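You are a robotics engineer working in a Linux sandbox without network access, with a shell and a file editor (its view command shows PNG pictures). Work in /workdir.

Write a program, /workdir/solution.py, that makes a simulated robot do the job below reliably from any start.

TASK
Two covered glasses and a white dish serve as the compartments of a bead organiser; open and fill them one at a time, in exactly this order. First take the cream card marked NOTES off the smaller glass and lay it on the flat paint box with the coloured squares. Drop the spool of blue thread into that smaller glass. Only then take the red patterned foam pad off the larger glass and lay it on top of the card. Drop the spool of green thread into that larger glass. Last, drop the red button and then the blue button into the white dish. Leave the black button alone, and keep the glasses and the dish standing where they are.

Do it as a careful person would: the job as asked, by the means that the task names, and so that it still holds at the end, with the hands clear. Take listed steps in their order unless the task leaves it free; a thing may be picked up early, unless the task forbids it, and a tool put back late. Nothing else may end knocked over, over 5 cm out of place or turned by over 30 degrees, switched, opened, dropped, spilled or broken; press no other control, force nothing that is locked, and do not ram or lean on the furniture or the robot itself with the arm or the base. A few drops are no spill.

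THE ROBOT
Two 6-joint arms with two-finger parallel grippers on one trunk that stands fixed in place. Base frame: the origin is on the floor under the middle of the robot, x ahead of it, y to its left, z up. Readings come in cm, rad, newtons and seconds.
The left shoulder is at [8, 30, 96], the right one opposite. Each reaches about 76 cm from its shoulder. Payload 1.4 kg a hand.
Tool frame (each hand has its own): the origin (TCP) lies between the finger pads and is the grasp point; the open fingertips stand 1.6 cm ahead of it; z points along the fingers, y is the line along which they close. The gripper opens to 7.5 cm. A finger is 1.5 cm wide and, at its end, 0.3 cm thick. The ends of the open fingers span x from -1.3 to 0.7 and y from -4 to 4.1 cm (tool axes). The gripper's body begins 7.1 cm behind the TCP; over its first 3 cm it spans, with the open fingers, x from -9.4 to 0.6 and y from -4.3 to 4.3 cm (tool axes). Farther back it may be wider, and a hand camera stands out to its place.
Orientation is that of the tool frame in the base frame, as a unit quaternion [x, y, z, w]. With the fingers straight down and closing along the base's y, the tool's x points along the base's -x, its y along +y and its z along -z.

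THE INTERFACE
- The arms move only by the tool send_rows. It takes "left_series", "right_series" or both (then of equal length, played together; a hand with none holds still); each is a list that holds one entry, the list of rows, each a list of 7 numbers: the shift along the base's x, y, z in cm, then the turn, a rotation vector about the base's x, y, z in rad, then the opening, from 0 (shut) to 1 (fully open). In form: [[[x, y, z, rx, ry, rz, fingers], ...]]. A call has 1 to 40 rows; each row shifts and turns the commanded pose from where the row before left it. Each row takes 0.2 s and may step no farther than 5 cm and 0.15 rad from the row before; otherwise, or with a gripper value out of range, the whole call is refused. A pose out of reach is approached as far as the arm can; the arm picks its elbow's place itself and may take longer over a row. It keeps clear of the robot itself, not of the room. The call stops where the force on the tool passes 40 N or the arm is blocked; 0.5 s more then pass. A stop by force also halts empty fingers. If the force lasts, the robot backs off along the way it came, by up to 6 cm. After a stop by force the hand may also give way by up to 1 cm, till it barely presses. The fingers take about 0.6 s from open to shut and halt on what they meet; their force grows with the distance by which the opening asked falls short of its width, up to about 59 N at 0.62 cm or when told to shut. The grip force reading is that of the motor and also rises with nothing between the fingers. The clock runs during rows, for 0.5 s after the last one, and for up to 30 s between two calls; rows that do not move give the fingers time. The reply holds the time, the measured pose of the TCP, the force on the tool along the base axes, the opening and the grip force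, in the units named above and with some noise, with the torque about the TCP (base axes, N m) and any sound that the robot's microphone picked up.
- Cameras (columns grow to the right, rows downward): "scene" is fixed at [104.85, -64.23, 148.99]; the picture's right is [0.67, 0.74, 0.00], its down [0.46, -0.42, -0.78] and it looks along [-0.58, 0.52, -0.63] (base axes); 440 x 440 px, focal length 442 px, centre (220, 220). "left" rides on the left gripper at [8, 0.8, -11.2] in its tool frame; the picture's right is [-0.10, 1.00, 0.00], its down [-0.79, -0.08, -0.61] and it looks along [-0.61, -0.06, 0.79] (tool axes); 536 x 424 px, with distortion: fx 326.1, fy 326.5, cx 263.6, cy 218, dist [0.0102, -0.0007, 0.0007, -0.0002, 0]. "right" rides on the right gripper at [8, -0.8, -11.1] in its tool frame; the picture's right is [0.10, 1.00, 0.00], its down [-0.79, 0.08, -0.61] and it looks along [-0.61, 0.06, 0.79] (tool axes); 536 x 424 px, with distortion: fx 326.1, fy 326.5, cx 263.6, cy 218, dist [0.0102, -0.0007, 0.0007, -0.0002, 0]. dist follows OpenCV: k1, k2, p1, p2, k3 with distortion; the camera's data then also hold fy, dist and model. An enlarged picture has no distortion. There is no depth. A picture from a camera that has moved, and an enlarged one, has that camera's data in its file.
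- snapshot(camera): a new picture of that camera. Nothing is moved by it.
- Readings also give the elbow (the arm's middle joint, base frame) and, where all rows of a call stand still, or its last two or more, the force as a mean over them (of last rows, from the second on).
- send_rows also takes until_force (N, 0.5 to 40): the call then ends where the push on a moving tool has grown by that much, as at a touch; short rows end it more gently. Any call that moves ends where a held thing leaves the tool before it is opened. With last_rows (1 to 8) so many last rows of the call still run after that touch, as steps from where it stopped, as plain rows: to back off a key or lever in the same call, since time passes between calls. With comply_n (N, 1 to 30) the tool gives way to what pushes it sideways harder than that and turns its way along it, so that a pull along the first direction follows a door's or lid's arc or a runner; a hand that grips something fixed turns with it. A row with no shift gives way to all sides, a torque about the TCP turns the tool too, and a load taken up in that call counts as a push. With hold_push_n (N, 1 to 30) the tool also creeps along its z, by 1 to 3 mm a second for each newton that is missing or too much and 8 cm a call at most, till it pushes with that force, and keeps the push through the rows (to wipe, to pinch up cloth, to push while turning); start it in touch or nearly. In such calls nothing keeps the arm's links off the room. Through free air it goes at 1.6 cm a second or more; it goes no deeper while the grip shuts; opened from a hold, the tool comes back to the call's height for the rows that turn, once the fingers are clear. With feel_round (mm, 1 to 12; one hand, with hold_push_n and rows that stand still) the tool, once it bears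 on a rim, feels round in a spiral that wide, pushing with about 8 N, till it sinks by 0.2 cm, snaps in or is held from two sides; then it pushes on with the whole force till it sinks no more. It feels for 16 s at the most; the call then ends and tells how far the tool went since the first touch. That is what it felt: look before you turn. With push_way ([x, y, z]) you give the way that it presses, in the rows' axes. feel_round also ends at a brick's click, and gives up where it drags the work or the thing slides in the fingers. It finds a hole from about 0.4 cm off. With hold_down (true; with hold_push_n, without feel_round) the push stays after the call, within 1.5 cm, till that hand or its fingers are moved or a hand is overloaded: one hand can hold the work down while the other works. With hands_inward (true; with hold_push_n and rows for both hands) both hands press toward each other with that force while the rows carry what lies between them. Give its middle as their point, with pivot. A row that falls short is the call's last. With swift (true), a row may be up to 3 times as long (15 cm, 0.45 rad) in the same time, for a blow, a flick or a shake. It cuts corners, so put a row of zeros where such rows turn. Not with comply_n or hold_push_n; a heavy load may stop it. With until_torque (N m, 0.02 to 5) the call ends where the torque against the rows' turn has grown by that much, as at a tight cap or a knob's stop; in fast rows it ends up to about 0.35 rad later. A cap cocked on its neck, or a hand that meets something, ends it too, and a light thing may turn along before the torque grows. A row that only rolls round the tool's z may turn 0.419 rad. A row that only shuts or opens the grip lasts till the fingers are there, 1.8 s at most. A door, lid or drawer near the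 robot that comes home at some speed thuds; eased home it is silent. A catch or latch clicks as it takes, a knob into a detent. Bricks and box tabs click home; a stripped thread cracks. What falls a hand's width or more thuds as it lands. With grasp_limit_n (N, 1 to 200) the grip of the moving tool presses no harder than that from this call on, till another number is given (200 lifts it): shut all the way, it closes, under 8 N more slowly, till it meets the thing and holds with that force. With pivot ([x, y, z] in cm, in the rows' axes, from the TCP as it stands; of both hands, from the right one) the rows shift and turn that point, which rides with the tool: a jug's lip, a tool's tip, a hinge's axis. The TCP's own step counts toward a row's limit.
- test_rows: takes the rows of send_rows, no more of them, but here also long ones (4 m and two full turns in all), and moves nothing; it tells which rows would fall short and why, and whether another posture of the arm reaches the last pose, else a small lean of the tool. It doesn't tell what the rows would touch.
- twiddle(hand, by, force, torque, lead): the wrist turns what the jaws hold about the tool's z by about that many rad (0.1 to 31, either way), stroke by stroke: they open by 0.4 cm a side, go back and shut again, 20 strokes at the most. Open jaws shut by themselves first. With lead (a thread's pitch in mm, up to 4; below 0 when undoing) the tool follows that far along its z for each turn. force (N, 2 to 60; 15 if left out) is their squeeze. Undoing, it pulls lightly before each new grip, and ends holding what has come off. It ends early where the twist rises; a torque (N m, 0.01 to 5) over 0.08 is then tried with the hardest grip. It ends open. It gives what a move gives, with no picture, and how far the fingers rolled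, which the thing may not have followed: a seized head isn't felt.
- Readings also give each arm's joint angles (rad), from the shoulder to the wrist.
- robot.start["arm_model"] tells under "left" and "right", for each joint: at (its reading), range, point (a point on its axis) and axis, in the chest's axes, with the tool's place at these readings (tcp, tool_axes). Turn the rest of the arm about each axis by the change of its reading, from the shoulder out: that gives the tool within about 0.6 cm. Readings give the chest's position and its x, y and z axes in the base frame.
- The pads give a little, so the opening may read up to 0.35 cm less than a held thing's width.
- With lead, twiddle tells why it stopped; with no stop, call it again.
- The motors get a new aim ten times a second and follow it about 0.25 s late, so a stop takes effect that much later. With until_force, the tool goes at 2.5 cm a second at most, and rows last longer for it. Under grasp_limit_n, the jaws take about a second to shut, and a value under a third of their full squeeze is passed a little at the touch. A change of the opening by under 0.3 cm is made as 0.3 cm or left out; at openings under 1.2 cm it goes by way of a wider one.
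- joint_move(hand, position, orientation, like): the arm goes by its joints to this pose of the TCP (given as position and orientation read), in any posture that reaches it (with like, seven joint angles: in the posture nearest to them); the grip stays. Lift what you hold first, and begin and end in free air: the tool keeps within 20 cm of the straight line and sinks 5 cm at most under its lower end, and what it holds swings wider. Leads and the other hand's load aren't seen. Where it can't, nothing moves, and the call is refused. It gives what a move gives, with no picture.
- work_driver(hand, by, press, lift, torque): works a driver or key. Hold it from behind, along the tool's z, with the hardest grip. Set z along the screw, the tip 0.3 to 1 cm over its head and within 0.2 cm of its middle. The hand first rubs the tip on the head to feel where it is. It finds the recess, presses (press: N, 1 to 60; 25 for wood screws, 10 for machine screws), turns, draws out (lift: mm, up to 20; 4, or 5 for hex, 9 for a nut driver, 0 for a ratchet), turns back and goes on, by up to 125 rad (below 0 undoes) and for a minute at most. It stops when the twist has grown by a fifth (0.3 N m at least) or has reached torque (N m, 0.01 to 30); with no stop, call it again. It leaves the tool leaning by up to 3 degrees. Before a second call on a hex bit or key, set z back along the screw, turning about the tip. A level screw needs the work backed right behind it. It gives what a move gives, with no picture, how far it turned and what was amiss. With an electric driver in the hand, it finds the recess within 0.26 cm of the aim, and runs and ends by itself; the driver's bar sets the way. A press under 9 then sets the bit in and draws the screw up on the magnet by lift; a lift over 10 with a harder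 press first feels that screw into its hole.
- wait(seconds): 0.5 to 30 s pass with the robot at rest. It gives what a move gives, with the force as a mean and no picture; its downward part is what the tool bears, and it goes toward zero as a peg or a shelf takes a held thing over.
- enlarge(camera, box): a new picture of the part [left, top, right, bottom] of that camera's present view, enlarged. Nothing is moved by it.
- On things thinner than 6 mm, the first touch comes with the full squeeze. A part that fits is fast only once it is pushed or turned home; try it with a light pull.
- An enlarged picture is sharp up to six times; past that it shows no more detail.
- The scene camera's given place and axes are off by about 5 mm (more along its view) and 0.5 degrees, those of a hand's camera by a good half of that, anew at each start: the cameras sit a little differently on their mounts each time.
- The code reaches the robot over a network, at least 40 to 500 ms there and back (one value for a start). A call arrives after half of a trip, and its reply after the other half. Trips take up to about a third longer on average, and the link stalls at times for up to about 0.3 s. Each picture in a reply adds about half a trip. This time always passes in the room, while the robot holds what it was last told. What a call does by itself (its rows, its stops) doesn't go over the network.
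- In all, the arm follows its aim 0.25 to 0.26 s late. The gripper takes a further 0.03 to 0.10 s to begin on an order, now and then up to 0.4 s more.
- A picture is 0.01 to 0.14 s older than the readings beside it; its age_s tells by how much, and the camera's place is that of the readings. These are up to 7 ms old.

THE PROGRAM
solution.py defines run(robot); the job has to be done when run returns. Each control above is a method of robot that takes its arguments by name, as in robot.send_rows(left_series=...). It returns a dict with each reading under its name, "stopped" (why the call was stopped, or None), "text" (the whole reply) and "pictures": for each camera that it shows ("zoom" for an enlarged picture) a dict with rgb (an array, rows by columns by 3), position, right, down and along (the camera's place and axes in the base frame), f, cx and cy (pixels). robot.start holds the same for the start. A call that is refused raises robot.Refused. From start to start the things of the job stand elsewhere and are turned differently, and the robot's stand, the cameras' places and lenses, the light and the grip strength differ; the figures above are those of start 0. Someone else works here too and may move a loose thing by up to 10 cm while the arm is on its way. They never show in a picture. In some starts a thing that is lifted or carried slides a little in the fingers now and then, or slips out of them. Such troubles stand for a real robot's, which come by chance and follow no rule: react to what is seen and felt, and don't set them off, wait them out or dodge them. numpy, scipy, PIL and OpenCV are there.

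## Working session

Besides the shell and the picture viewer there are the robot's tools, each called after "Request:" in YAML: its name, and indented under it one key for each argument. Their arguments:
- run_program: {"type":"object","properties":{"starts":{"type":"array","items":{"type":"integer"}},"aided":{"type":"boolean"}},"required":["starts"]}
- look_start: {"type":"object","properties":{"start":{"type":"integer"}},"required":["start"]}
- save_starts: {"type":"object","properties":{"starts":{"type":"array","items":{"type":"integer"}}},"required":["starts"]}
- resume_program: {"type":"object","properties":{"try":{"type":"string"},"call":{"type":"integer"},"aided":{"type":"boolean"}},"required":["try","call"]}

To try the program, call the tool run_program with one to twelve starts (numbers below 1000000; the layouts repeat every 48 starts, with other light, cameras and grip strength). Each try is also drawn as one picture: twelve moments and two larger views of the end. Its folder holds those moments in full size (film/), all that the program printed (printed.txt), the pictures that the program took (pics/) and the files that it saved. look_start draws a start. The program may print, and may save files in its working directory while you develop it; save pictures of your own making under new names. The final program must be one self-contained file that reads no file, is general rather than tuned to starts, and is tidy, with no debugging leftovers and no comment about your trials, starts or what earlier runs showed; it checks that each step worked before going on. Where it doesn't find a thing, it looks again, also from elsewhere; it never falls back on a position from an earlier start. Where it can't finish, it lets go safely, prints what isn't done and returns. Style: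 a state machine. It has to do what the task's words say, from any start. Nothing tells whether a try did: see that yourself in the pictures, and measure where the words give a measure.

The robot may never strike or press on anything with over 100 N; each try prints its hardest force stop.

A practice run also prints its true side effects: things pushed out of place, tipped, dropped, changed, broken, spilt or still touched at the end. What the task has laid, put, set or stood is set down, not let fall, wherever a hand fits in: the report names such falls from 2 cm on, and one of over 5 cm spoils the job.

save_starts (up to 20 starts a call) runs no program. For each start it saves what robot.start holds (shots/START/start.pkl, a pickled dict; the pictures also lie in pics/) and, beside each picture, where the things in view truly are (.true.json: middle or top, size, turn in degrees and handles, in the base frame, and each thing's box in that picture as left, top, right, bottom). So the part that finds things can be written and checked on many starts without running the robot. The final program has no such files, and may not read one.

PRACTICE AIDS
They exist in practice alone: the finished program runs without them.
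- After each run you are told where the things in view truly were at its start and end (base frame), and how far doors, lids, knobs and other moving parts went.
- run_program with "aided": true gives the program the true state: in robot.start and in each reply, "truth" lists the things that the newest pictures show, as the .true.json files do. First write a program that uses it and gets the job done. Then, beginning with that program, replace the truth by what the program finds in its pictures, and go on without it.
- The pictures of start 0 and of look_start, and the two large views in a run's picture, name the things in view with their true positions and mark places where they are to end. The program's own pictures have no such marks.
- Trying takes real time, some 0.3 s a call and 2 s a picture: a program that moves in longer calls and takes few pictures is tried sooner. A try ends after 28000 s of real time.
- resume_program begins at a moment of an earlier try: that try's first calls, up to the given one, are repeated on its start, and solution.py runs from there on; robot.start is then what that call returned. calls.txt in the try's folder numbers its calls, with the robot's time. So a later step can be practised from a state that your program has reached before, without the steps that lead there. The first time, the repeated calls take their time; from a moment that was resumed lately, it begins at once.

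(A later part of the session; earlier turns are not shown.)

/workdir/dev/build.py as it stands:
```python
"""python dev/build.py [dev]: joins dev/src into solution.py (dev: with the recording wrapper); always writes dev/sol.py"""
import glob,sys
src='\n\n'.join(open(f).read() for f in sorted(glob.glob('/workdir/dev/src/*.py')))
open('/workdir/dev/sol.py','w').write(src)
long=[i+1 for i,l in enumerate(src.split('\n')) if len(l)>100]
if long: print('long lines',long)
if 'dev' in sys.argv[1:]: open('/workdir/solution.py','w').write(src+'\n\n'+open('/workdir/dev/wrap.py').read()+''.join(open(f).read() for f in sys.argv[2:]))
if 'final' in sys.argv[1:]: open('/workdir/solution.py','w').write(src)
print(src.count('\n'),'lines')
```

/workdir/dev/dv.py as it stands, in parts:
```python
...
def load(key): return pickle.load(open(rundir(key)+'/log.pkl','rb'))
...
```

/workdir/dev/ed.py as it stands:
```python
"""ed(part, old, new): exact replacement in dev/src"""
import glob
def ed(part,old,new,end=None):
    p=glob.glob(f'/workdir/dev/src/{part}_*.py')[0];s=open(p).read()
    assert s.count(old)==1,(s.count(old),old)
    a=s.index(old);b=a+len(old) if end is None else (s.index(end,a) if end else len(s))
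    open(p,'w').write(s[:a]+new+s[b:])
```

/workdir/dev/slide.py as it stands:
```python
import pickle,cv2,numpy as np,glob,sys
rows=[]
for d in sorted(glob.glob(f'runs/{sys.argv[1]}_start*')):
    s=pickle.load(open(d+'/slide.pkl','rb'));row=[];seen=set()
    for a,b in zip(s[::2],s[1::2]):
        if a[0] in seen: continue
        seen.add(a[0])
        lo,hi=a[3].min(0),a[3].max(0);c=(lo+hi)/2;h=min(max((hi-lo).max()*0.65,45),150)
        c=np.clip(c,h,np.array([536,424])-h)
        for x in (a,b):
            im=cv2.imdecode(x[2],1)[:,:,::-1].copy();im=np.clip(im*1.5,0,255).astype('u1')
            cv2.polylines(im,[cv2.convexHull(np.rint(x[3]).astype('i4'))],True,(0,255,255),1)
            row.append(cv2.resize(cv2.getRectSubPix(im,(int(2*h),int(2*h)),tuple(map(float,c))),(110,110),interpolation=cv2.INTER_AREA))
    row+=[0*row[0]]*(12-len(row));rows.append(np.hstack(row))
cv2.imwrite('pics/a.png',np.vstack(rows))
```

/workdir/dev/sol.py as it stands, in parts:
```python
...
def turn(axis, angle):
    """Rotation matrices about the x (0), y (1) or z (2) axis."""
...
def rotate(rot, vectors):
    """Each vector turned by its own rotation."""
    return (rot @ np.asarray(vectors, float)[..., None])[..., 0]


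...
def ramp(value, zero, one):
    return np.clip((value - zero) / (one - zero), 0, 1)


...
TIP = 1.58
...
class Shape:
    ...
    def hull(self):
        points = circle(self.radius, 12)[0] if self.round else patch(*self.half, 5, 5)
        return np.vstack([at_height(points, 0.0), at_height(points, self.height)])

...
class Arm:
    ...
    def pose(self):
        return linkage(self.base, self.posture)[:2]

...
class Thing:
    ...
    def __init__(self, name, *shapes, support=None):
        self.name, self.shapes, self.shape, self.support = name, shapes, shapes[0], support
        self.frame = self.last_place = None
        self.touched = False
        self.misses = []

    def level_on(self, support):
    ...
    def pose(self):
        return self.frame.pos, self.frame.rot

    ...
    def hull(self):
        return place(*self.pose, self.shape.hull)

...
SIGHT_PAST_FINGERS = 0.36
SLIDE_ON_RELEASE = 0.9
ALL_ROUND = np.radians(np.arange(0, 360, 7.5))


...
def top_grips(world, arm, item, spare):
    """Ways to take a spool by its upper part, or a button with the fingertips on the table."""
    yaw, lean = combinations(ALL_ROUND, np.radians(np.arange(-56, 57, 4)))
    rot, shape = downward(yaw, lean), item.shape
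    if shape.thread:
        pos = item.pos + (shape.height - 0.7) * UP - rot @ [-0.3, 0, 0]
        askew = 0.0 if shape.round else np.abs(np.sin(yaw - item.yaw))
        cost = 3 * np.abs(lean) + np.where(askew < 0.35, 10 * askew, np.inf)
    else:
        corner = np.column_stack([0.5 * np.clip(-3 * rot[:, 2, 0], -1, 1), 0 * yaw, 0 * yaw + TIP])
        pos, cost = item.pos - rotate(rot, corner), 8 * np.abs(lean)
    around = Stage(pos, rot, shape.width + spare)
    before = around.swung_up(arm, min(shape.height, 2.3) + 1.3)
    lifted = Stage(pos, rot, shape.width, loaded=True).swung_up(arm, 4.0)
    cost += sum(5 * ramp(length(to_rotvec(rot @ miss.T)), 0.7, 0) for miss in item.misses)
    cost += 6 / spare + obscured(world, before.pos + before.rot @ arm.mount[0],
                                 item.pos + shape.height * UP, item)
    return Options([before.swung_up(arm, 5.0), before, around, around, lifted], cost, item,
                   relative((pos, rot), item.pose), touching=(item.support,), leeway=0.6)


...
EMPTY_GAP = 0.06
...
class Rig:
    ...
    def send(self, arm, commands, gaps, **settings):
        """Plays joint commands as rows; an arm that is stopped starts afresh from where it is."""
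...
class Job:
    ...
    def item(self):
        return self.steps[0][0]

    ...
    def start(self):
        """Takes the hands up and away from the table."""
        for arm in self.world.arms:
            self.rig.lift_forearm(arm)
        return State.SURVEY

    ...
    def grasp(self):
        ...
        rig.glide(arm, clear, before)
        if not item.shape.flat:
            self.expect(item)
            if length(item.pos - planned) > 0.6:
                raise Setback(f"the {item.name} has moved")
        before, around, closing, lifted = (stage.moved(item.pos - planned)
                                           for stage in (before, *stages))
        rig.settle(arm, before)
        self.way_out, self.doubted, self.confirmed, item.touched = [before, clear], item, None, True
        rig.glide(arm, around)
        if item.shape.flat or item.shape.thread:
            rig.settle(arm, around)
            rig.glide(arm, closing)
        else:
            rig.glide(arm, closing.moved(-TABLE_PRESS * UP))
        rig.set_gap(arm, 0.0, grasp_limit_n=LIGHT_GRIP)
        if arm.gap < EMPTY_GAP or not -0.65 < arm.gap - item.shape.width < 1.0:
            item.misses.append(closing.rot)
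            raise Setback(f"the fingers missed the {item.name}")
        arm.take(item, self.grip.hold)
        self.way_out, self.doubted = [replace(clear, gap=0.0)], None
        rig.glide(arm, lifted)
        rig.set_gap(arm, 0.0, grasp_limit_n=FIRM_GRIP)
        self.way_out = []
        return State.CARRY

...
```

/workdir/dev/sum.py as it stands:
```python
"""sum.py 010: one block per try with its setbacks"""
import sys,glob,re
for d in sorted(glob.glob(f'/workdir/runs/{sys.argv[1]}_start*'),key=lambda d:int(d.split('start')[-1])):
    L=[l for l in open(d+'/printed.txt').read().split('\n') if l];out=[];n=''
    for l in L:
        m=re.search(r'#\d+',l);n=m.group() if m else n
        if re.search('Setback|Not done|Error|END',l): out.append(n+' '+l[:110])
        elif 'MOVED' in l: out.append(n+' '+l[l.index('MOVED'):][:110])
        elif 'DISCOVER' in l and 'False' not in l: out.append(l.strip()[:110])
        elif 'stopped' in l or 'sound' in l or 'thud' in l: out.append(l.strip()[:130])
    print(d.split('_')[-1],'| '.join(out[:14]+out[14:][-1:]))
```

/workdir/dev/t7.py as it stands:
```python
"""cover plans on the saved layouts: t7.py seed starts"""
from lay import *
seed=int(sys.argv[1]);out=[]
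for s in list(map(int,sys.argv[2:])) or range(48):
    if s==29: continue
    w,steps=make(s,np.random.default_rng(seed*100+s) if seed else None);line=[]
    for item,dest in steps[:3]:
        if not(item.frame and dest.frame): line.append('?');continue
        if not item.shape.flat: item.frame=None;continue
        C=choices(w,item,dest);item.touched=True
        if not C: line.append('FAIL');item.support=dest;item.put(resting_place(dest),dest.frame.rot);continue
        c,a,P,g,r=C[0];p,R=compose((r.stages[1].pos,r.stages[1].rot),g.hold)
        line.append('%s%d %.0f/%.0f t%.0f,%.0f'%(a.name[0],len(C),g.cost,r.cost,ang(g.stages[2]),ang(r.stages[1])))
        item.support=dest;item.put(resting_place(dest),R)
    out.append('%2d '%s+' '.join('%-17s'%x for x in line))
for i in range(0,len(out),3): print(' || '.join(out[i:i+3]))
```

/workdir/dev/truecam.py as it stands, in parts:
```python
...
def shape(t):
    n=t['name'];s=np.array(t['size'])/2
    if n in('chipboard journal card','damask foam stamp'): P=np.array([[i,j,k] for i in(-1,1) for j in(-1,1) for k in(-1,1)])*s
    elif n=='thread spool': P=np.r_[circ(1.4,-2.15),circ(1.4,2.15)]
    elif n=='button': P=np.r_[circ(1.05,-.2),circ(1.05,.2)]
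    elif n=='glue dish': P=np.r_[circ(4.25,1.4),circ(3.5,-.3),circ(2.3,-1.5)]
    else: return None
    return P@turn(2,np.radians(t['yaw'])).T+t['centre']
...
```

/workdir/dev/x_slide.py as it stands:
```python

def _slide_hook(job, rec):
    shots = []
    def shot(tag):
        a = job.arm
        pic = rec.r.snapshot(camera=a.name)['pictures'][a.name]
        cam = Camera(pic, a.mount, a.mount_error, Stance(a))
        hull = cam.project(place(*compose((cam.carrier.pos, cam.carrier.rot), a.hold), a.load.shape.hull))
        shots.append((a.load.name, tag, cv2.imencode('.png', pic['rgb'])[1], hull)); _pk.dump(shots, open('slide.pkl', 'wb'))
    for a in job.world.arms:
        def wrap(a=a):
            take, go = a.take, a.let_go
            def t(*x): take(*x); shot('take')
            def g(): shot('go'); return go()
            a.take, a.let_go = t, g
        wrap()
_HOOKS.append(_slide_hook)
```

View /workdir/pics/a.png

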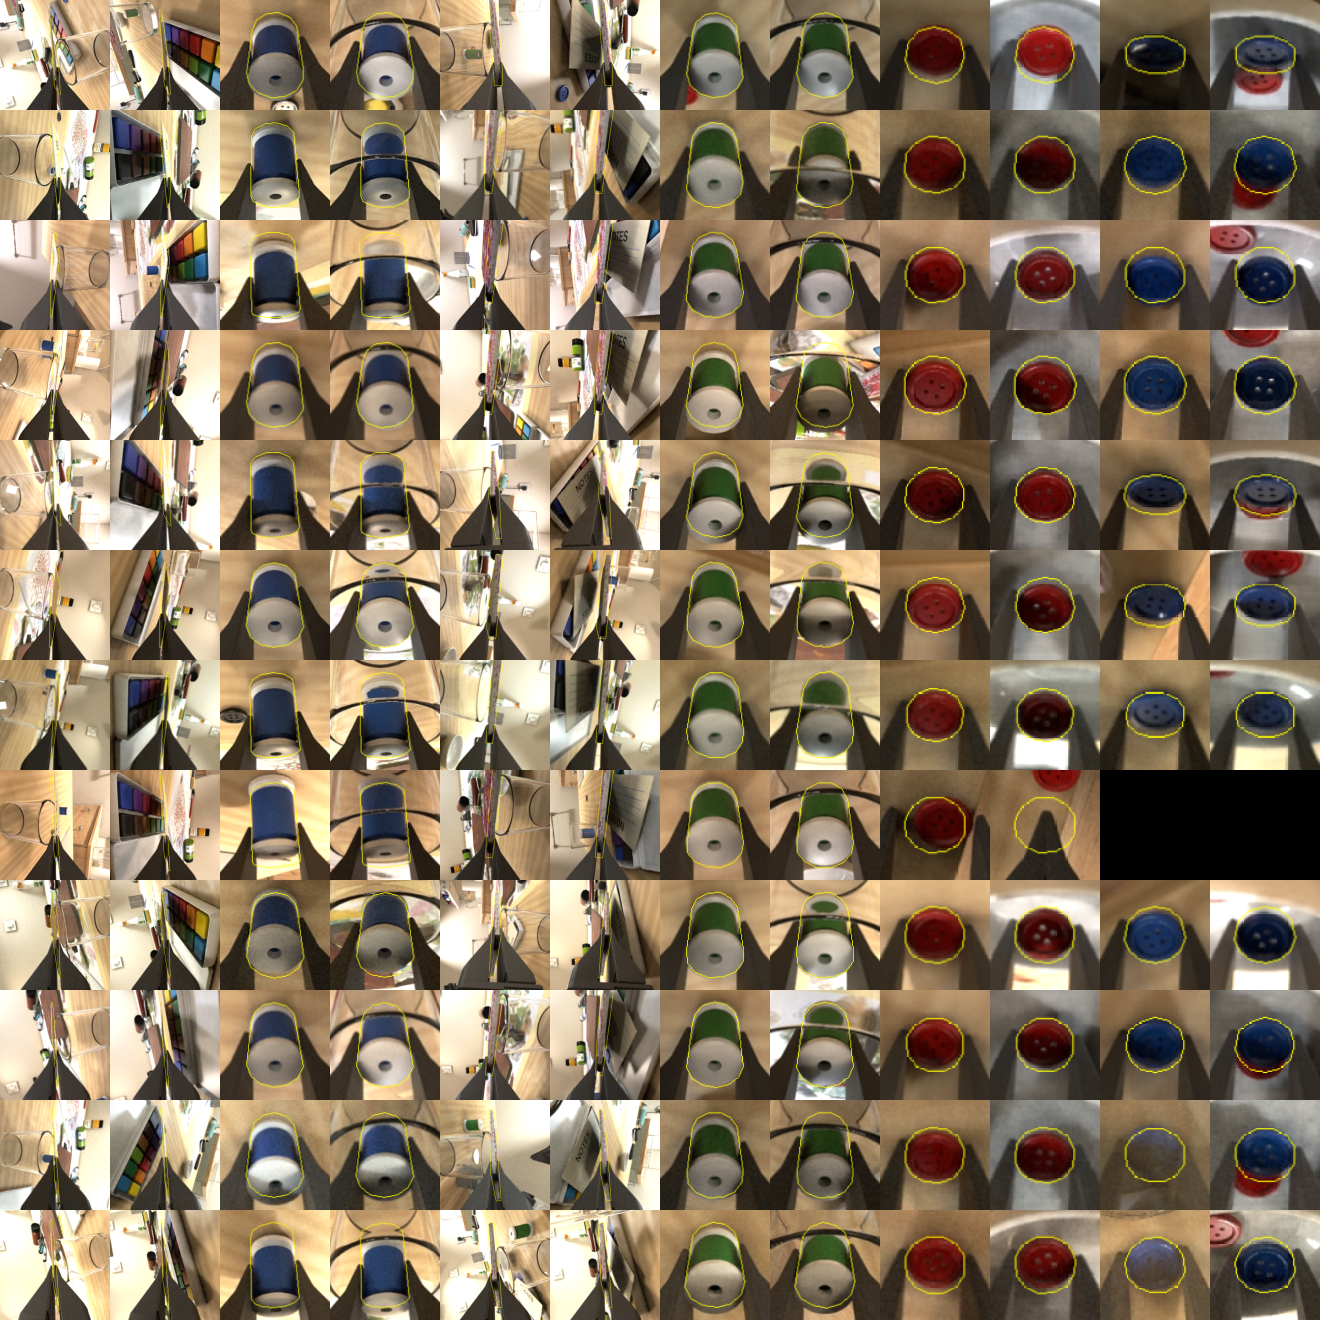

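```bash
cd /workdir && python - <<'EOF'
import sys; sys.path.insert(0,'dev')
from ed import ed
ed(5,'''    """Ways to take a spool by its upper part, or a button with the fingertips on the table."""
''','''    """Ways to take a spool by its upper part, or a button with the fingertips on the table.

    A fingertip that may start beyond the table's edge is held a little higher, not to catch on it.
    """
''')
ed(5,'''        corner = np.column_stack([0.5 * np.clip(-3 * rot[:, 2, 0], -1, 1), 0 * yaw, 0 * yaw + TIP])
        pos, cost = item.pos - rotate(rot, corner), 8 * np.abs(lean)
''','''        edge = min(thing.hull[:, 0].min() for thing in world.placed if not thing.shape.flat)
        beyond = ramp(np.abs(rot[:, 0, 1]) * (shape.width + spare) / 2 + edge - item.pos[0], 0, 0.3)
        rot = turn(1, 0.06 * beyond) @ rot
        corner = np.column_stack([0.5 * np.clip(-3 * rot[:, 2, 0], -1, 1), 0 * yaw, 0 * yaw + TIP])
        pos, cost = item.pos - rotate(rot, corner), 8 * np.abs(lean) + EDGE_COST * beyond
''')
ed(5,'''SLIDE_ON_RELEASE = 0.9
''','''SLIDE_ON_RELEASE = 0.9
EDGE_COST = 4
''')
ed(5,'''for miss in item.misses)''','''for tried in item.tried)''')
ed(5,'''rot @ miss.T''','''rot @ tried.T''')
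ed(4,'''        self.touched = False
        self.misses = []
''','''        self.tried = []             # the orientations in which the fingers have come to it

    @property
    def touched(self):
        return bool(self.tried)
''')
ed(7,'''        self.way_out, self.doubted, self.confirmed, item.touched = [before, clear], item, None, True
''','''        self.way_out, self.doubted, self.confirmed = [before, clear], item, None
        item.tried.append(around.rot)
''')
ed(7,'''        if arm.gap < EMPTY_GAP or not -0.65 < arm.gap - item.shape.width < 1.0:
            item.misses.append(closing.rot)
''','''        excess = arm.gap - item.shape.width
        if arm.gap < EMPTY_GAP or not -0.65 < excess < (1.0 if item.shape.flat else 0.25):
''')
EOF
grep -n "touched *=" dev/*.py dev/src/*.py; grep -n "misses" dev/*.py dev/src/*.py | grep -v sol.py
cat > dev/x_edge.py <<'EOF'
EDGE_COST = 0
EOF
python dev/build.py dev dev/x_edge.py; cat dev/lay.py dev/t17.py
```

```text
dev/sol.py:777:        self.touched = False
dev/sol.py:1632:        self.way_out, self.doubted, self.confirmed, item.touched = [before, clear], item, None, True
dev/t12.py:4:    by={t.name:t for t in w.things};it,tg=(by[n] for n in v.case['step']);sh=it.shapes[0];it.frame=None;it.touched=True
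dev/t17.py:9:        item.touched=True
dev/t7.py:10:        C=choices(w,item,dest);item.touched=True
1800 lines
from dv import *
from tab import things
def layout(s):
    T=things(s)
    if s<11: T+=[t for t in things(s+48) if not any(t['name']==o['name'] and length(np.subtract(t['centre'],o['centre']))<3 for o in T)]
    tr=named(T)
    B=sorted([t for t in T if t['name']=='button'],key=lambda t:t['centre'][1])
    if len(B)==2 and 'card' in tr and B[1]['centre'][1]<tr['card'][0][1]:
        for n,t in zip(('red button','blue button'),B): tr[n]=(np.r_[t['centre'][:2],80],np.eye(3))
    return tr
def make(s,rng=None):
    w=World(pickle.load(open(f'/workdir/shots/{s}/start.pkl','rb')));tr=layout(s)
    for t in w.things:
        if t.name in tr: t.put(*tr[t.name])
    w.place_glasses()
    for a in w.arms:
        if rng is not None: a.shift.value=rng.normal(0,a.shift.spread);a.bend.value=rng.normal(0,a.bend.spread)
        a.reading=PARKED[a.name]
    return w,[(w.card,w.box),(w.spools['blue'],w.small_glass),(w.pad,w.card),(w.spools['green'],w.large_glass),(w.buttons['red'],w.dish),(w.buttons['blue'],w.dish)]
def choices(w,item,dest):
    C=[]
    for a in w.arms:
        P=Planner(w,a)
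        for o in grips(w,a,item):
            g=P.best(o);r=g and P.best(releases(w,a,item,g.hold,dest))
            if r: C.append((g.cost+r.cost,a,P,g,r))
    return sorted(C,key=lambda x:x[0])
def ang(st): return np.degrees(np.arcsin(-st.rot[2,2]))
def why(P,o,n=3):
    Q=np.array([solve_posture(P.arm.base,s.pos,s.rot) for s in o.stages]);sl=P.slack(Q);able=np.flatnonzero((sl.min(0)>-.3)&np.isfinite(o.cost))
    if not len(able): print('   unreachable');return
    hold=o.hold and (np.broadcast_to(o.hold[0],(sl.shape[1],3))[able],np.broadcast_to(o.hold[1],(sl.shape[1],3,3))[able])
    C=np.array([P.clearances(q[able],s.gap,o.load,s.loaded and hold,o.touching) for s,q in zip(o.stages,Q)]);names=[t.name for t in P.world.placed if t is not o.load]+['plate','table','other','cam']
    m=np.minimum(C.min((0,2)),sl.min(0)[able]*20)
    for i in np.argsort(-m)[:n]:
        k=able[i];s,c=np.unravel_index(C[:,i].argmin(),C[:,i].shape);j=sl[:,k].argmin();z=o.stages[1].rot[k][:,2]
        print('   room %.1f'%C[s,i,c],names[c],'stage',s,'slack %.2f stage'%sl[j,k],j,Q[j,k],'yaw %.0f tilt %.0f'%(np.degrees(heading(z)),np.degrees(np.arcsin(-z[2]))))
"""spool and button plans with randomly moved items: t17.py seed"""
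from lay import *
seed=int(sys.argv[1]);n=0;costs=[]
for s in list(map(int,sys.argv[2:])) or range(48):
    if s==29: continue
    rng=np.random.default_rng(seed*100+s);w,steps=make(s,rng);edge=min(t.pos[0] for t in w.placed)-3
    for item,dest in steps:
        if not(item.frame and dest.frame): continue
        item.touched=True
        if item.shape.flat: item.support=dest;item.put(resting_place(dest),turn(2,rng.uniform(0,3)));continue
        p0=item.pos
        for k in range(3):
            while k:
                p=p0+turn(2,rng.uniform(0,7))[:,0]*rng.uniform(5,10)
                if p[0]>edge and all(t.inset(p)<-item.shape.radius-.2 for t in w.placed if t is not item): item.put(p,np.eye(3));break
            C=choices(w,item,dest);n+=1;R=C or choices(w,item,None)
            if C: costs.append(C[0][0])
            if not C or C[0][0]>24:
                print(s,k,item.name,item.pos[:2],'%.0f %.0f lean %.0f'%(C[0][3].cost,C[0][4].cost,90-ang(C[0][3].stages[2])) if C else 'RELAY' if R else 'FAIL',[(t.name,round(-t.inset(item.pos),1)) for t in w.placed if t is not item and t.inset(item.pos)>-5],flush=True)
                if not R and len(sys.argv)>2:
                    for a in w.arms: why(Planner(w,a),grips(w,a,item)[1],2)
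        item.frame=None
print(n,np.percentile(costs,[10,50,90]))
```

Request:
run_program:
  starts: [1052]

```text
start 1052: the program ran to its end; ended at 465 s after 176 calls; force stops 0; side effects: none; picture: runs/014_start1052/film.png
truly, at the start (base frame, cm): chipboard journal card middle [42.2, 53.1, 88.1], turned 120.0 degrees; paint box middle [48.7, 34.2, 80.8], turned -163.0 degrees; thread spool middle [48.5, 75.0, 82.1], turned -72.0 degrees; glass of colour wash middle [42.2, 53.1, 84.0], turned 30.0 degrees; damask foam stamp middle [42.3, 0.5, 89.6], turned 80.0 degrees; thread spool middle [37.2, 13.3, 82.1], turned 11.0 degrees; rinse glass middle [42.3, 0.5, 84.6], turned 80.0 degrees; button middle [32.1, -0.4, 80.2], turned 164.0 degrees; glue dish middle [53.8, -5.8, 81.5], turned -157.0 degrees; button middle [35.5, 39.4, 80.2], turned -8.0 degrees; button middle [54.0, 69.2, 80.2], turned -90.0 degrees; bottom tea-dyed page middle [76.0, -28.5, 80.0], its own corners [[61.7, -18.2, 80.0], [62.4, -39.8, 80.1], [90.3, -38.8, 80.0], [89.6, -17.2, 80.0]], 100% lying open; middle tea-dyed page middle [76.3, -28.9, 80.1], its own corners [[62.4, -18.0, 80.0], [62.3, -39.6, 80.1], [90.2, -39.8, 80.0], [90.3, -18.2, 80.1]], 100% lying open; top tea-dyed page middle [76.6, -29.3, 80.1], its own corners [[63.2, -17.8, 80.1], [62.1, -39.4, 80.1], [90.0, -40.8, 80.1], [91.1, -19.2, 80.1]], 100% lying open; sienna brayer middle [72.5, -4.0, 81.3], turned -89.0 degrees
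truly, at the end (base frame, cm): chipboard journal card middle [47.9, 36.2, 81.7], turned 77.0 degrees; paint box middle [48.7, 34.2, 80.8], turned -163.0 degrees; thread spool middle [42.8, 52.7, 83.3], turned -94.0 degrees; glass of colour wash middle [42.2, 53.1, 84.0], turned 30.0 degrees; damask foam stamp middle [48.2, 36.3, 82.2], turned 164.0 degrees; thread spool middle [43.0, 0.3, 83.3], turned -37.0 degrees; rinse glass middle [42.3, 0.5, 84.6], turned 80.0 degrees; button middle [53.7, -7.0, 81.0], turned 156.0 degrees; glue dish middle [53.8, -5.8, 81.5], turned -157.0 degrees; button middle [54.0, -4.9, 81.2], turned -94.0 degrees
truly, parts that move: sienna brayer roller turns from 0 (shut) to 360 (open) degrees: 0 at the start, 0 to 0 on the way, 0 at the end
```

```bash
cd /workdir && python dev/sum.py 014; grep -A12 "GRASP red button" runs/014_start1052/printed.txt | cut -c1-150; sed -i 's/item.touched=True/item.tried.append(np.eye(3))/' dev/t17.py dev/t7.py; python - <<'EOF'
import pickle
log=pickle.load(open('/workdir/runs/014_start1052/log.pkl','rb'))
for i in range(125,138):
    n,k,r=log[i]
    if n=='send_rows': print(i,round(r['t'],1),{a:b for a,b in k.items() if 'series' not in a},r['right_position'],r['right_finger_gap'],r['right_finger_force'],r['right_ft_force'],r['right_orientation'])
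EOF
```

```text
start1052 #61 MOVED card [0.82 0.89 0.04]| #143 Setback in GRASP: the blue button is not seen where it was| #147 MOVED blue button [ 0.99 -6.92  0.04]| #175 END t=465 calls 177 cpu 46
#123 t=338 GRASP red button right [31.71 -0.46 88.24] gap 4.6 0.1
   #124 glide err [-0.11 -0.02 -0.14] tilt 87 F [-2.9, -3.2, -0.4] gap 4.6
   #125 saw ['red button'] corr [ 0.06 -0.02 -0.01]
   #126 glide err [ 0.07 -0.04  0.35] tilt 87 F [-3.5, -2.4, 2.5] gap 4.6
   #127 glide err [-0.04  0.07  0.86] tilt 87 F [1.3, 1.9, 6.2] gap 4.58
   #129 glide err [-0.13 -0.08 -0.37] tilt 85 F [1.9, 2.4, -0.7] gap 2.09
#130 t=353 CARRY red button right [31.66 -0.59 85.31] gap 2.09 23.7
   #132 saw ['white dish'] corr [-0.03  0.11 -0.08]
#132 t=359 RELEASE red button right [53.75 -7.17 87.32] gap 2.09 23.1
   #133 glide err [ 0.15  0.   -0.03] tilt 67 F [0.9, 1.2, 0.3] gap 2.09
   #134 glide err [-0.14  0.07 -0.03] tilt 70 F [-7.7, -3.7, -0.8] gap 2.09
   #136 glide err [-0.1  -0.18 -0.65] tilt 67 F [1.9, 1.7, -1.1] gap 2.9
#136 t=369 VERIFY red button right [53.45 -7.52 86.85] gap 2.9 0.1
126 345.0 {} [31.92, 1.14, 82.06] 4.6 0.0 [-3.5, -2.4, 2.5] [0.765, -0.644, -0.015, -0.017]
127 346.8 {} [31.85, 1.25, 82.01] 4.58 0.0 [1.3, 1.9, 6.2] [0.766, -0.642, -0.015, -0.016]
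128 349.6 {'grasp_limit_n': 9} [32.41, 1.46, 81.97] 2.09 13.2 [-0.1, 0.4, 4.6] [0.768, -0.639, -0.006, -0.027]
129 352.0 {} [31.77, 1.1, 85.51] 2.09 12.5 [1.9, 2.4, -0.7] [0.767, -0.639, -0.016, -0.062]
130 353.3 {'grasp_limit_n': 25} [31.76, 1.13, 85.59] 2.09 23.7 [3.3, 4.0, -1.0] [0.767, -0.639, -0.015, -0.062]
131 359.1 {} [54.22, -6.19, 88.18] 2.09 23.1 [4.8, 2.4, 1.8] [0.714, -0.667, -0.084, -0.195]
133 361.8 {} [54.12, -6.35, 88.28] 2.09 23.9 [0.9, 1.2, 0.3] [0.713, -0.669, -0.083, -0.191]
134 364.5 {} [53.88, -6.27, 83.83] 2.09 23.9 [-7.7, -3.7, -0.8] [0.713, -0.678, -0.098, -0.152]
135 365.9 {} [53.89, -6.3, 83.83] 2.9 0.0 [-6.0, -2.7, -0.2] [0.713, -0.678, -0.098, -0.152]
136 368.6 {} [53.92, -6.49, 87.63] 2.9 0.1 [1.9, 1.7, -1.1] [0.714, -0.67, -0.085, -0.184]
137 371.0 {} [51.27, -8.07, 95.6] 7.5 0.1 [5.9, 3.3, 1.1] [0.86, -0.494, 0.075, -0.106]
```

```bash
cd /workdir && python - <<'EOF'
import sys; sys.path.insert(0,'dev')
from ed import ed
ed(5,'EDGE_COST = 4\n','')
ed(5,'EDGE_COST * beyond','4 * beyond')
EOF
cat > dev/x_drop.py <<'EOF'

_DROP = globals().get('_DROP', ('spool', 'button'))
def _drop_hook(job, rec):
    rng = np.random.default_rng(int(rec.start['pictures']['scene']['rgb'].sum())); done = set(); send = job.rig.send
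    def s(arm, commands, gaps, **k):
        if arm.load and arm.load not in done and arm.load.name.endswith(_DROP) and len(commands) > 5:
            if job.state_name == 'carry' or rng.random() < 0.3:
                done.add(arm.load); n = int(rng.integers(3, len(commands)))
                send(arm, commands[:n], gaps[:n], **k)
                print('Setback TEST DROP', arm.load.name, job.state_name, arm.pose[0])
                rec.send_rows(**{arm.name + '_series': [[[0] * 6 + [(arm.gap + (4 if arm.load.shape.flat else 0.5)) / 7.5]] * 5]})
                return send(arm, np.tile(arm.command, (2, 1)), [0.0] * 2)
        return send(arm, commands, gaps, **k)
    job.rig.send = s
_HOOKS.append(_drop_hook)
EOF
python dev/build.py dev dev/x_drop.py
```

```text
1799 lines
```

Request:
run_program:
  starts: [0,1,3,5,7,12,17,19]

```text
start 0: the program ran to its end; ended at 460 s after 187 calls; force stops 0; side effects: none; picture: runs/015_start0/film.png
truly, at the start (base frame, cm): chipboard journal card middle [57.1, 22.3, 88.1], turned -59.0 degrees; paint box middle [46.8, 2.4, 80.8], turned 12.0 degrees; thread spool middle [39.3, 24.2, 82.1], turned -42.0 degrees; glass of colour wash middle [57.1, 22.3, 84.0], turned -149.0 degrees; damask foam stamp middle [46.2, -26.1, 89.6], turned -143.0 degrees; thread spool middle [44.9, -46.3, 82.1], turned 5.0 degrees; rinse glass middle [46.2, -26.1, 84.6], turned -143.0 degrees; button middle [47.6, -36.0, 80.2], turned -168.0 degrees; glue dish middle [60.8, -47.4, 81.5], turned -99.0 degrees; button middle [43.4, -15.6, 80.2], turned -30.0 degrees; button middle [59.0, 33.3, 80.2], turned -90.0 degrees
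truly, at the end (base frame, cm): chipboard journal card middle [46.4, 0.2, 81.7], turned 9.0 degrees; paint box middle [46.4, 2.3, 80.8], turned 11.0 degrees; thread spool middle [56.8, 22.5, 82.6], turned 94.0 degrees; glass of colour wash middle [57.1, 22.3, 84.0], turned -149.0 degrees; damask foam stamp middle [46.1, 0.6, 82.2], turned -113.0 degrees; thread spool middle [47.4, -25.8, 83.3], turned 8.0 degrees; rinse glass middle [46.2, -26.1, 84.6], turned -143.0 degrees; button middle [60.8, -48.1, 81.0], turned 162.0 degrees; glue dish middle [60.8, -47.4, 81.5], turned -99.0 degrees; button middle [60.3, -46.0, 81.0], turned 39.0 degrees; button middle [59.0, 33.3, 80.2], turned -90.0 degrees
truly, parts that move: sienna brayer roller turns from 0 (shut) to 360 (open) degrees: 0 at the start, 0 to 0 on the way, 0 at the end; spare black brayer roller turns from 0 (shut) to 360 (open) degrees: 0 at the start, 0 to 0 on the way, 0 at the end

start 1: the program ran to its end; ended at 625 s after 239 calls; force stops 0; side effects: none; picture: runs/015_start1/film.png
truly, at the start (base frame, cm): chipboard journal card middle [42.8, 19.5, 88.1], turned 155.0 degrees; paint box middle [52.6, 2.3, 80.8], turned -168.0 degrees; thread spool middle [60.1, 18.3, 82.1], turned -93.0 degrees; glass of colour wash middle [42.8, 19.5, 84.0], turned 65.0 degrees; damask foam stamp middle [45.5, -18.7, 89.6], turned 105.0 degrees; thread spool middle [41.2, -28.6, 82.1], turned 82.0 degrees; rinse glass middle [45.5, -18.7, 84.6], turned 105.0 degrees; button middle [54.1, -41.6, 80.2], turned -25.0 degrees; glue dish middle [58.9, -30.0, 81.5], turned 162.0 degrees; button middle [47.5, -10.7, 80.2], turned 73.0 degrees; button middle [59.0, 38.8, 80.2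], turned -90.0 degrees; sienna brayer middle [77.5, -9.0, 81.3], turned -89.0 degrees; bottom tea-dyed page middle [81.0, -33.5, 80.0], its own corners [[66.7, -23.2, 80.0], [67.4, -44.8, 80.1], [95.3, -43.8, 80.0], [94.6, -22.2, 80.0]], 100% lying open; spare black brayer middle [76.8, -54.0, 81.3], turned -87.0 degrees; middle tea-dyed page middle [81.3, -33.9, 80.1], its own corners [[67.4, -23.0, 80.0], [67.3, -44.6, 80.1], [95.2, -44.8, 80.0], [95.3, -23.2, 80.1]], 100% lying open; top tea-dyed page middle [81.6, -34.3, 80.1], its own corners [[68.2, -22.8, 80.1], [67.1, -44.4, 80.1], [95.0, -45.8, 80.1], [96.1, -24.2, 80.1]], 100% lying open
truly, at the end (base frame, cm): chipboard journal card middle [51.7, 4.2, 81.7], turned 61.0 degrees; paint box middle [52.4, 2.3, 80.8], turned -168.0 degrees; thread spool middle [42.7, 19.5, 83.3], turned -67.0 degrees; glass of colour wash middle [42.8, 19.5, 84.0], turned 65.0 degrees; damask foam stamp middle [51.5, 4.2, 82.2], turned 144.0 degrees; thread spool middle [46.2, -18.9, 82.6], turned 96.0 degrees; rinse glass middle [45.5, -18.7, 84.6], turned 105.0 degrees; button middle [59.0, -31.2, 81.0], turned 34.0 degrees; glue dish middle [58.9, -30.0, 81.5], turned 162.0 degrees; button middle [58.8, -28.7, 81.0], turned 157.0 degrees; button middle [59.0, 38.8, 80.2], turned -90.0 degrees
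truly, parts that move: sienna brayer roller turns from 0 (shut) to 360 (open) degrees: 0 at the start, 0 to 0 on the way, 0 at the end; spare black brayer roller turns from 0 (shut) to 360 (open) degrees: 0 at the start, 0 to 0 on the way, 0 at the end

start 3: the program ran to its end; ended at 499 s after 187 calls; force stops 0; side effects: none; picture: runs/015_start3/film.png
truly, at the start (base frame, cm): chipboard journal card middle [45.1, 22.9, 88.1], turned 70.0 degrees; paint box middle [47.4, 8.7, 80.8], turned 1.0 degrees; thread spool middle [53.2, 32.0, 82.1], turned 95.0 degrees; glass of colour wash middle [45.1, 22.9, 84.0], turned -20.0 degrees; damask foam stamp middle [45.4, -22.3, 89.6], turned 96.0 degrees; thread spool middle [54.5, -30.8, 82.1], turned 134.0 degrees; rinse glass middle [45.4, -22.3, 84.6], turned 96.0 degrees; button middle [54.0, -23.4, 80.2], turned -57.0 degrees; glue dish middle [51.6, -40.3, 81.5], turned 86.0 degrees; button middle [38.7, -1.0, 80.2], turned -113.0 degrees; button middle [59.0, 43.5, 80.2], turned -90.0 degrees; sienna brayer middle [77.5, -29.0, 81.3], turned -89.0 degrees
truly, at the end (base frame, cm): chipboard journal card middle [46.8, 6.0, 81.7], turned -8.0 degrees; paint box middle [47.0, 8.7, 80.8], turned 1.0 degrees; thread spool middle [45.6, 22.9, 83.3], turned 85.0 degrees; glass of colour wash middle [45.1, 22.9, 84.0], turned -20.0 degrees; damask foam stamp middle [47.0, 6.3, 82.2], turned 111.0 degrees; thread spool middle [44.9, -22.8, 82.6], turned 56.0 degrees; rinse glass middle [45.4, -22.3, 84.6], turned 96.0 degrees; button middle [51.1, -38.8, 81.0], turned 123.0 degrees; glue dish middle [51.6, -40.3, 81.5], turned 85.0 degrees; button middle [51.9, -39.8, 81.3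], turned 93.0 degrees; button middle [59.0, 43.5, 80.2], turned -90.0 degrees
truly, parts that move: sienna brayer roller turns from 0 (shut) to 360 (open) degrees: 0 at the start, 0 to 0 on the way, 0 at the end

start 5: the program ran to its end; ended at 568 s after 252 calls; force stops 0; side effects: none; picture: runs/015_start5/film.png
truly, at the start (base frame, cm): chipboard journal card middle [43.9, 46.3, 88.1], turned 144.0 degrees; paint box middle [48.1, 23.8, 80.8], turned -117.0 degrees; thread spool middle [57.9, 49.5, 82.1], turned -86.0 degrees; glass of colour wash middle [43.9, 46.3, 84.0], turned 54.0 degrees; damask foam stamp middle [43.0, -0.1, 89.6], turned -49.0 degrees; thread spool middle [48.0, -16.0, 82.1], turned -168.0 degrees; rinse glass middle [43.0, -0.1, 84.6], turned -49.0 degrees; button middle [40.6, -24.7, 80.2], turned -70.0 degrees; glue dish middle [57.1, -13.1, 81.5], turned -12.0 degrees; button middle [40.2, 7.0, 80.2], turned -84.0 degrees; button middle [59.0, 62.4, 80.2], turned -90.0 degrees; spare black brayer middle [76.8, -49.0, 81.3], turned -87.0 degrees; bottom tea-dyed page middle [81.0, -28.5, 80.0], its own corners [[66.7, -18.2, 80.0], [67.4, -39.8, 80.1], [95.3, -38.8, 80.0], [94.6, -17.2, 80.0]], 100% lying open; middle tea-dyed page middle [81.3, -28.9, 80.1], its own corners [[67.4, -18.0, 80.0], [67.3, -39.6, 80.1], [95.2, -39.8, 80.0], [95.3, -18.2, 80.1]], 100% lying open; top tea-dyed page middle [81.6, -29.3, 80.1], its own corners [[68.2, -17.8, 80.1], [67.1, -39.4, 80.1], [95.0, -40.8, 80.1], [96.1, -19.2, 80.1]], 100% lying open; sienna brayer middle [77.5, -4.0, 81.3], turned -89.0 degrees
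truly, at the end (base frame, cm): chipboard journal card middle [46.1, 24.3, 81.7], turned 146.0 degrees; paint box middle [48.1, 23.8, 80.8], turned -117.0 degrees; thread spool middle [44.2, 45.9, 83.3], turned -87.0 degrees; glass of colour wash middle [43.9, 46.3, 84.0], turned 54.0 degrees; damask foam stamp middle [45.4, 24.0, 82.2], turned -72.0 degrees; thread spool middle [43.8, -0.1, 82.6], turned -92.0 degrees; rinse glass middle [43.0, -0.1, 84.6], turned -49.0 degrees; button middle [56.7, -13.8, 81.0], turned -82.0 degrees; glue dish middle [57.1, -13.1, 81.5], turned -12.0 degrees; button middle [56.9, -11.9, 81.2], turned -164.0 degrees
truly, parts that move: sienna brayer roller turns from 0 (shut) to 360 (open) degrees: 0 at the start, 0 to 0 on the way, 0 at the end

start 7: the program ran to its end; ended at 611 s after 247 calls; force stops 0; side effects: none; picture: runs/015_start7/film.png
truly, at the start (base frame, cm): chipboard journal card middle [60.9, 43.3, 88.1], turned -174.0 degrees; paint box middle [56.7, 28.6, 80.8], turned 92.0 degrees; thread spool middle [53.4, 63.7, 82.1], turned -54.0 degrees; glass of colour wash middle [60.9, 43.3, 84.0], turned 96.0 degrees; damask foam stamp middle [40.3, 19.4, 89.6], turned 159.0 degrees; thread spool middle [39.8, 4.8, 82.1], turned 118.0 degrees; rinse glass middle [40.3, 19.4, 84.6], turned 159.0 degrees; button middle [45.9, -1.5, 80.2], turned -80.0 degrees; glue dish middle [59.0, 5.9, 81.5], turned 102.0 degrees; button middle [39.2, 34.6, 80.2], turned 9.0 degrees; button middle [59.0, 66.8, 80.2], turned -90.0 degrees; bottom tea-dyed page middle [81.0, -28.5, 80.0], its own corners [[66.7, -18.2, 80.0], [67.4, -39.8, 80.1], [95.3, -38.8, 80.0], [94.6, -17.2, 80.0]],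 100% lying open; middle tea-dyed page middle [81.3, -28.9, 80.1], its own corners [[67.4, -18.0, 80.0], [67.3, -39.6, 80.1], [95.2, -39.8, 80.0], [95.3, -18.2, 80.1]], 100% lying open; top tea-dyed page middle [81.6, -29.3, 80.1], its own corners [[68.2, -17.8, 80.1], [67.1, -39.4, 80.1], [95.0, -40.8, 80.1], [96.1, -19.2, 80.1]], 100% lying open; sienna brayer middle [77.5, -4.0, 81.3], turned -89.0 degrees
truly, at the end (base frame, cm): chipboard journal card middle [59.3, 28.5, 81.7], turned 145.0 degrees; paint box middle [56.7, 28.6, 80.8], turned 92.0 degrees; thread spool middle [61.4, 43.1, 83.3], turned -75.0 degrees; glass of colour wash middle [60.9, 43.3, 84.0], turned 96.0 degrees; damask foam stamp middle [59.5, 28.4, 82.2], turned -157.0 degrees; thread spool middle [41.0, 19.4, 83.3], turned 154.0 degrees; rinse glass middle [40.3, 19.4, 84.6], turned 159.0 degrees; button middle [59.0, 4.9, 81.0], turned -19.0 degrees; glue dish middle [59.0, 5.9, 81.5], turned 102.0 degrees; button middle [59.2, 6.7, 81.2], turned 31.0 degrees
truly, parts that move: sienna brayer roller turns from 0 (shut) to 360 (open) degrees: 0 at the start, 0 to 0 on the way, 0 at the end

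start 12: the program ran to its end; ended at 536 s after 239 calls; force stops 0; side effects: none; picture: runs/015_start12/film.png
truly, at the start (base frame, cm): chipboard journal card middle [55.4, 24.6, 88.1], turned 108.0 degrees; paint box middle [55.0, 7.8, 80.8], turned -14.0 degrees; thread spool middle [59.6, 33.0, 82.1], turned -111.0 degrees; glass of colour wash middle [55.4, 24.6, 84.0], turned 18.0 degrees; damask foam stamp middle [56.6, -7.5, 89.6], turned 120.0 degrees; thread spool middle [41.7, -9.1, 82.1], turned -163.0 degrees; rinse glass middle [56.6, -7.5, 84.6], turned 120.0 degrees; button middle [41.7, -13.9, 80.2], turned -136.0 degrees; glue dish middle [53.6, -35.5, 81.5], turned 58.0 degrees; button middle [39.1, 1.1, 80.2], turned -17.0 degrees; button middle [59.0, 47.1, 80.2], turned -90.0 degrees; spare black brayer middle [76.8, -49.0, 81.3], turned -87.0 degrees; bottom tea-dyed page middle [81.0, -28.5, 80.0], its own corners [[66.7, -18.2, 80.0], [67.4, -39.8, 80.1], [95.3, -38.8, 80.0], [94.6, -17.2, 80.0]], 100% lying open; middle tea-dyed page middle [81.3, -28.9, 80.1], its own corners [[67.4, -18.0, 80.0], [67.3, -39.6, 80.1], [95.2, -39.8, 80.0], [95.3, -18.2, 80.1]], 100% lying open; top tea-dyed page middle [81.6, -29.3, 80.1], its own corners [[68.2, -17.8, 80.1], [67.1, -39.4, 80.1], [95.0, -40.8, 80.1], [96.1, -19.2, 80.1]], 100% lying open; sienna brayer middle [77.5, -4.0, 81.3], turned -89.0 degrees
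truly, at the end (base frame, cm): chipboard journal card middle [54.3, 4.9, 81.7], turned 145.0 degrees; paint box middle [55.0, 7.8, 80.8], turned -15.0 degrees; thread spool middle [62.9, 42.0, 81.4], turned -105.0 degrees; glass of colour wash middle [55.4, 24.6, 84.0], turned 18.0 degrees; damask foam stamp middle [56.6, -7.5, 89.6], turned 120.0 degrees; thread spool middle [41.7, -9.1, 82.1], turned -163.0 degrees; rinse glass middle [56.6, -7.5, 84.6], turned 120.0 degrees; button middle [41.7, -13.9, 80.2], turned -136.0 degrees; glue dish middle [53.6, -35.5, 81.5], turned 58.0 degrees; button middle [39.1, 1.1, 80.2], turned -17.0 degrees; button middle [59.0, 47.1, 80.2], turned -90.0 degrees
truly, parts that move: sienna brayer roller turns from 0 (shut) to 360 (open) degrees: 0 at the start, 0 to 0 on the way, 0 at the end

start 17: the program ran to its end; ended at 512 s after 243 calls; force stops 0; side effects: none; picture: runs/015_start17/film.png
truly, at the start (base frame, cm): chipboard journal card middle [40.0, 45.6, 88.1], turned 170.0 degrees; paint box middle [53.7, 31.0, 80.8], turned 9.0 degrees; thread spool middle [59.6, 52.9, 82.1], turned 142.0 degrees; glass of colour wash middle [40.0, 45.6, 84.0], turned 80.0 degrees; damask foam stamp middle [43.8, 9.6, 89.6], turned 171.0 degrees; thread spool middle [50.8, -6.7, 82.1], turned -103.0 degrees; rinse glass middle [43.8, 9.6, 84.6], turned 171.0 degrees; button middle [49.5, -15.5, 80.2], turned -179.0 degrees; glue dish middle [56.5, 2.7, 81.5], turned -118.0 degrees; button middle [39.7, 26.9, 80.2], turned 65.0 degrees; spare black brayer middle [76.8, -49.0, 81.3], turned -87.0 degrees; button middle [59.0, 72.0, 80.2], turned -90.0 degrees; bottom tea-dyed page middle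 [81.0, -28.5, 80.0], its own corners [[66.7, -18.2, 80.0], [67.4, -39.8, 80.1], [95.3, -38.8, 80.0], [94.6, -17.2, 80.0]], 100% lying open; middle tea-dyed page middle [81.3, -28.9, 80.1], its own corners [[67.4, -18.0, 80.0], [67.3, -39.6, 80.1], [95.2, -39.8, 80.0], [95.3, -18.2, 80.1]], 100% lying open; top tea-dyed page middle [81.6, -29.3, 80.1], its own corners [[68.2, -17.8, 80.1], [67.1, -39.4, 80.1], [95.0, -40.8, 80.1], [96.1, -19.2, 80.1]], 100% lying open; sienna brayer middle [77.5, -4.0, 81.3], turned -89.0 degrees
truly, at the end (base frame, cm): chipboard journal card middle [54.7, 28.5, 81.7], turned 180.0 degrees; paint box middle [53.7, 31.0, 80.8], turned 9.0 degrees; thread spool middle [40.4, 45.2, 83.7], turned 109.0 degrees; glass of colour wash middle [40.0, 45.6, 84.0], turned 80.0 degrees; damask foam stamp middle [54.4, 28.0, 82.2], turned -94.0 degrees; thread spool middle [44.5, 9.3, 83.3], turned -86.0 degrees; rinse glass middle [43.8, 9.6, 84.6], turned 171.0 degrees; button middle [56.7, 2.1, 81.0], turned 178.0 degrees; glue dish middle [56.5, 2.7, 81.5], turned -118.0 degrees; button middle [56.7, 4.2, 81.2], turned 39.0 degrees
truly, parts that move: sienna brayer roller turns from 0 (shut) to 360 (open) degrees: 0 at the start, 0 to 0 on the way, 0 at the end

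start 19: the program ran to its end; ended at 554 s after 260 calls; force stops 0; side effects: button blue on the floor; button blue was dropped, not set down; picture: runs/015_start19/film.png
truly, at the start (base frame, cm): chipboard journal card middle [52.8, 15.5, 88.1], turned -105.0 degrees; paint box middle [47.5, -0.4, 80.8], turned 23.0 degrees; thread spool middle [57.0, 29.1, 82.1], turned -108.0 degrees; glass of colour wash middle [52.8, 15.5, 84.0], turned 165.0 degrees; damask foam stamp middle [41.0, -26.6, 89.6], turned 86.0 degrees; thread spool middle [47.7, -34.5, 82.1], turned -12.0 degrees; rinse glass middle [41.0, -26.6, 84.6], turned 86.0 degrees; button middle [38.8, -40.3, 80.2], turned -35.0 degrees; glue dish middle [59.8, -36.3, 81.5], turned -172.0 degrees; button middle [40.4, -18.7, 80.2], turned -22.0 degrees; button middle [59.0, 36.8, 80.2], turned -90.0 degrees
truly, at the end (base frame, cm): chipboard journal card middle [48.6, -2.6, 81.6], turned -156.0 degrees; paint box middle [47.5, -0.4, 80.8], turned 23.0 degrees; thread spool middle [52.6, 15.4, 83.3], turned -114.0 degrees; glass of colour wash middle [52.8, 15.5, 84.0], turned 165.0 degrees; damask foam stamp middle [48.9, -2.5, 82.2], turned 106.0 degrees; rinse glass middle [41.0, -26.6, 84.6], turned 86.0 degrees; button middle [59.7, -37.4, 81.0], turned -137.0 degrees; glue dish middle [59.8, -36.3, 81.5], turned -172.0 degrees; button middle [59.0, 36.8, 80.2], turned -90.0 degrees
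truly, parts that move: sienna brayer roller turns from 0 (shut) to 360 (open) degrees: 0 at the start, 0 to 0 on the way, 0 at the end; spare black brayer roller turns from 0 (shut) to 360 (open) degrees: 0 at the start, 0 to 0 on the way, 0 at the end
```

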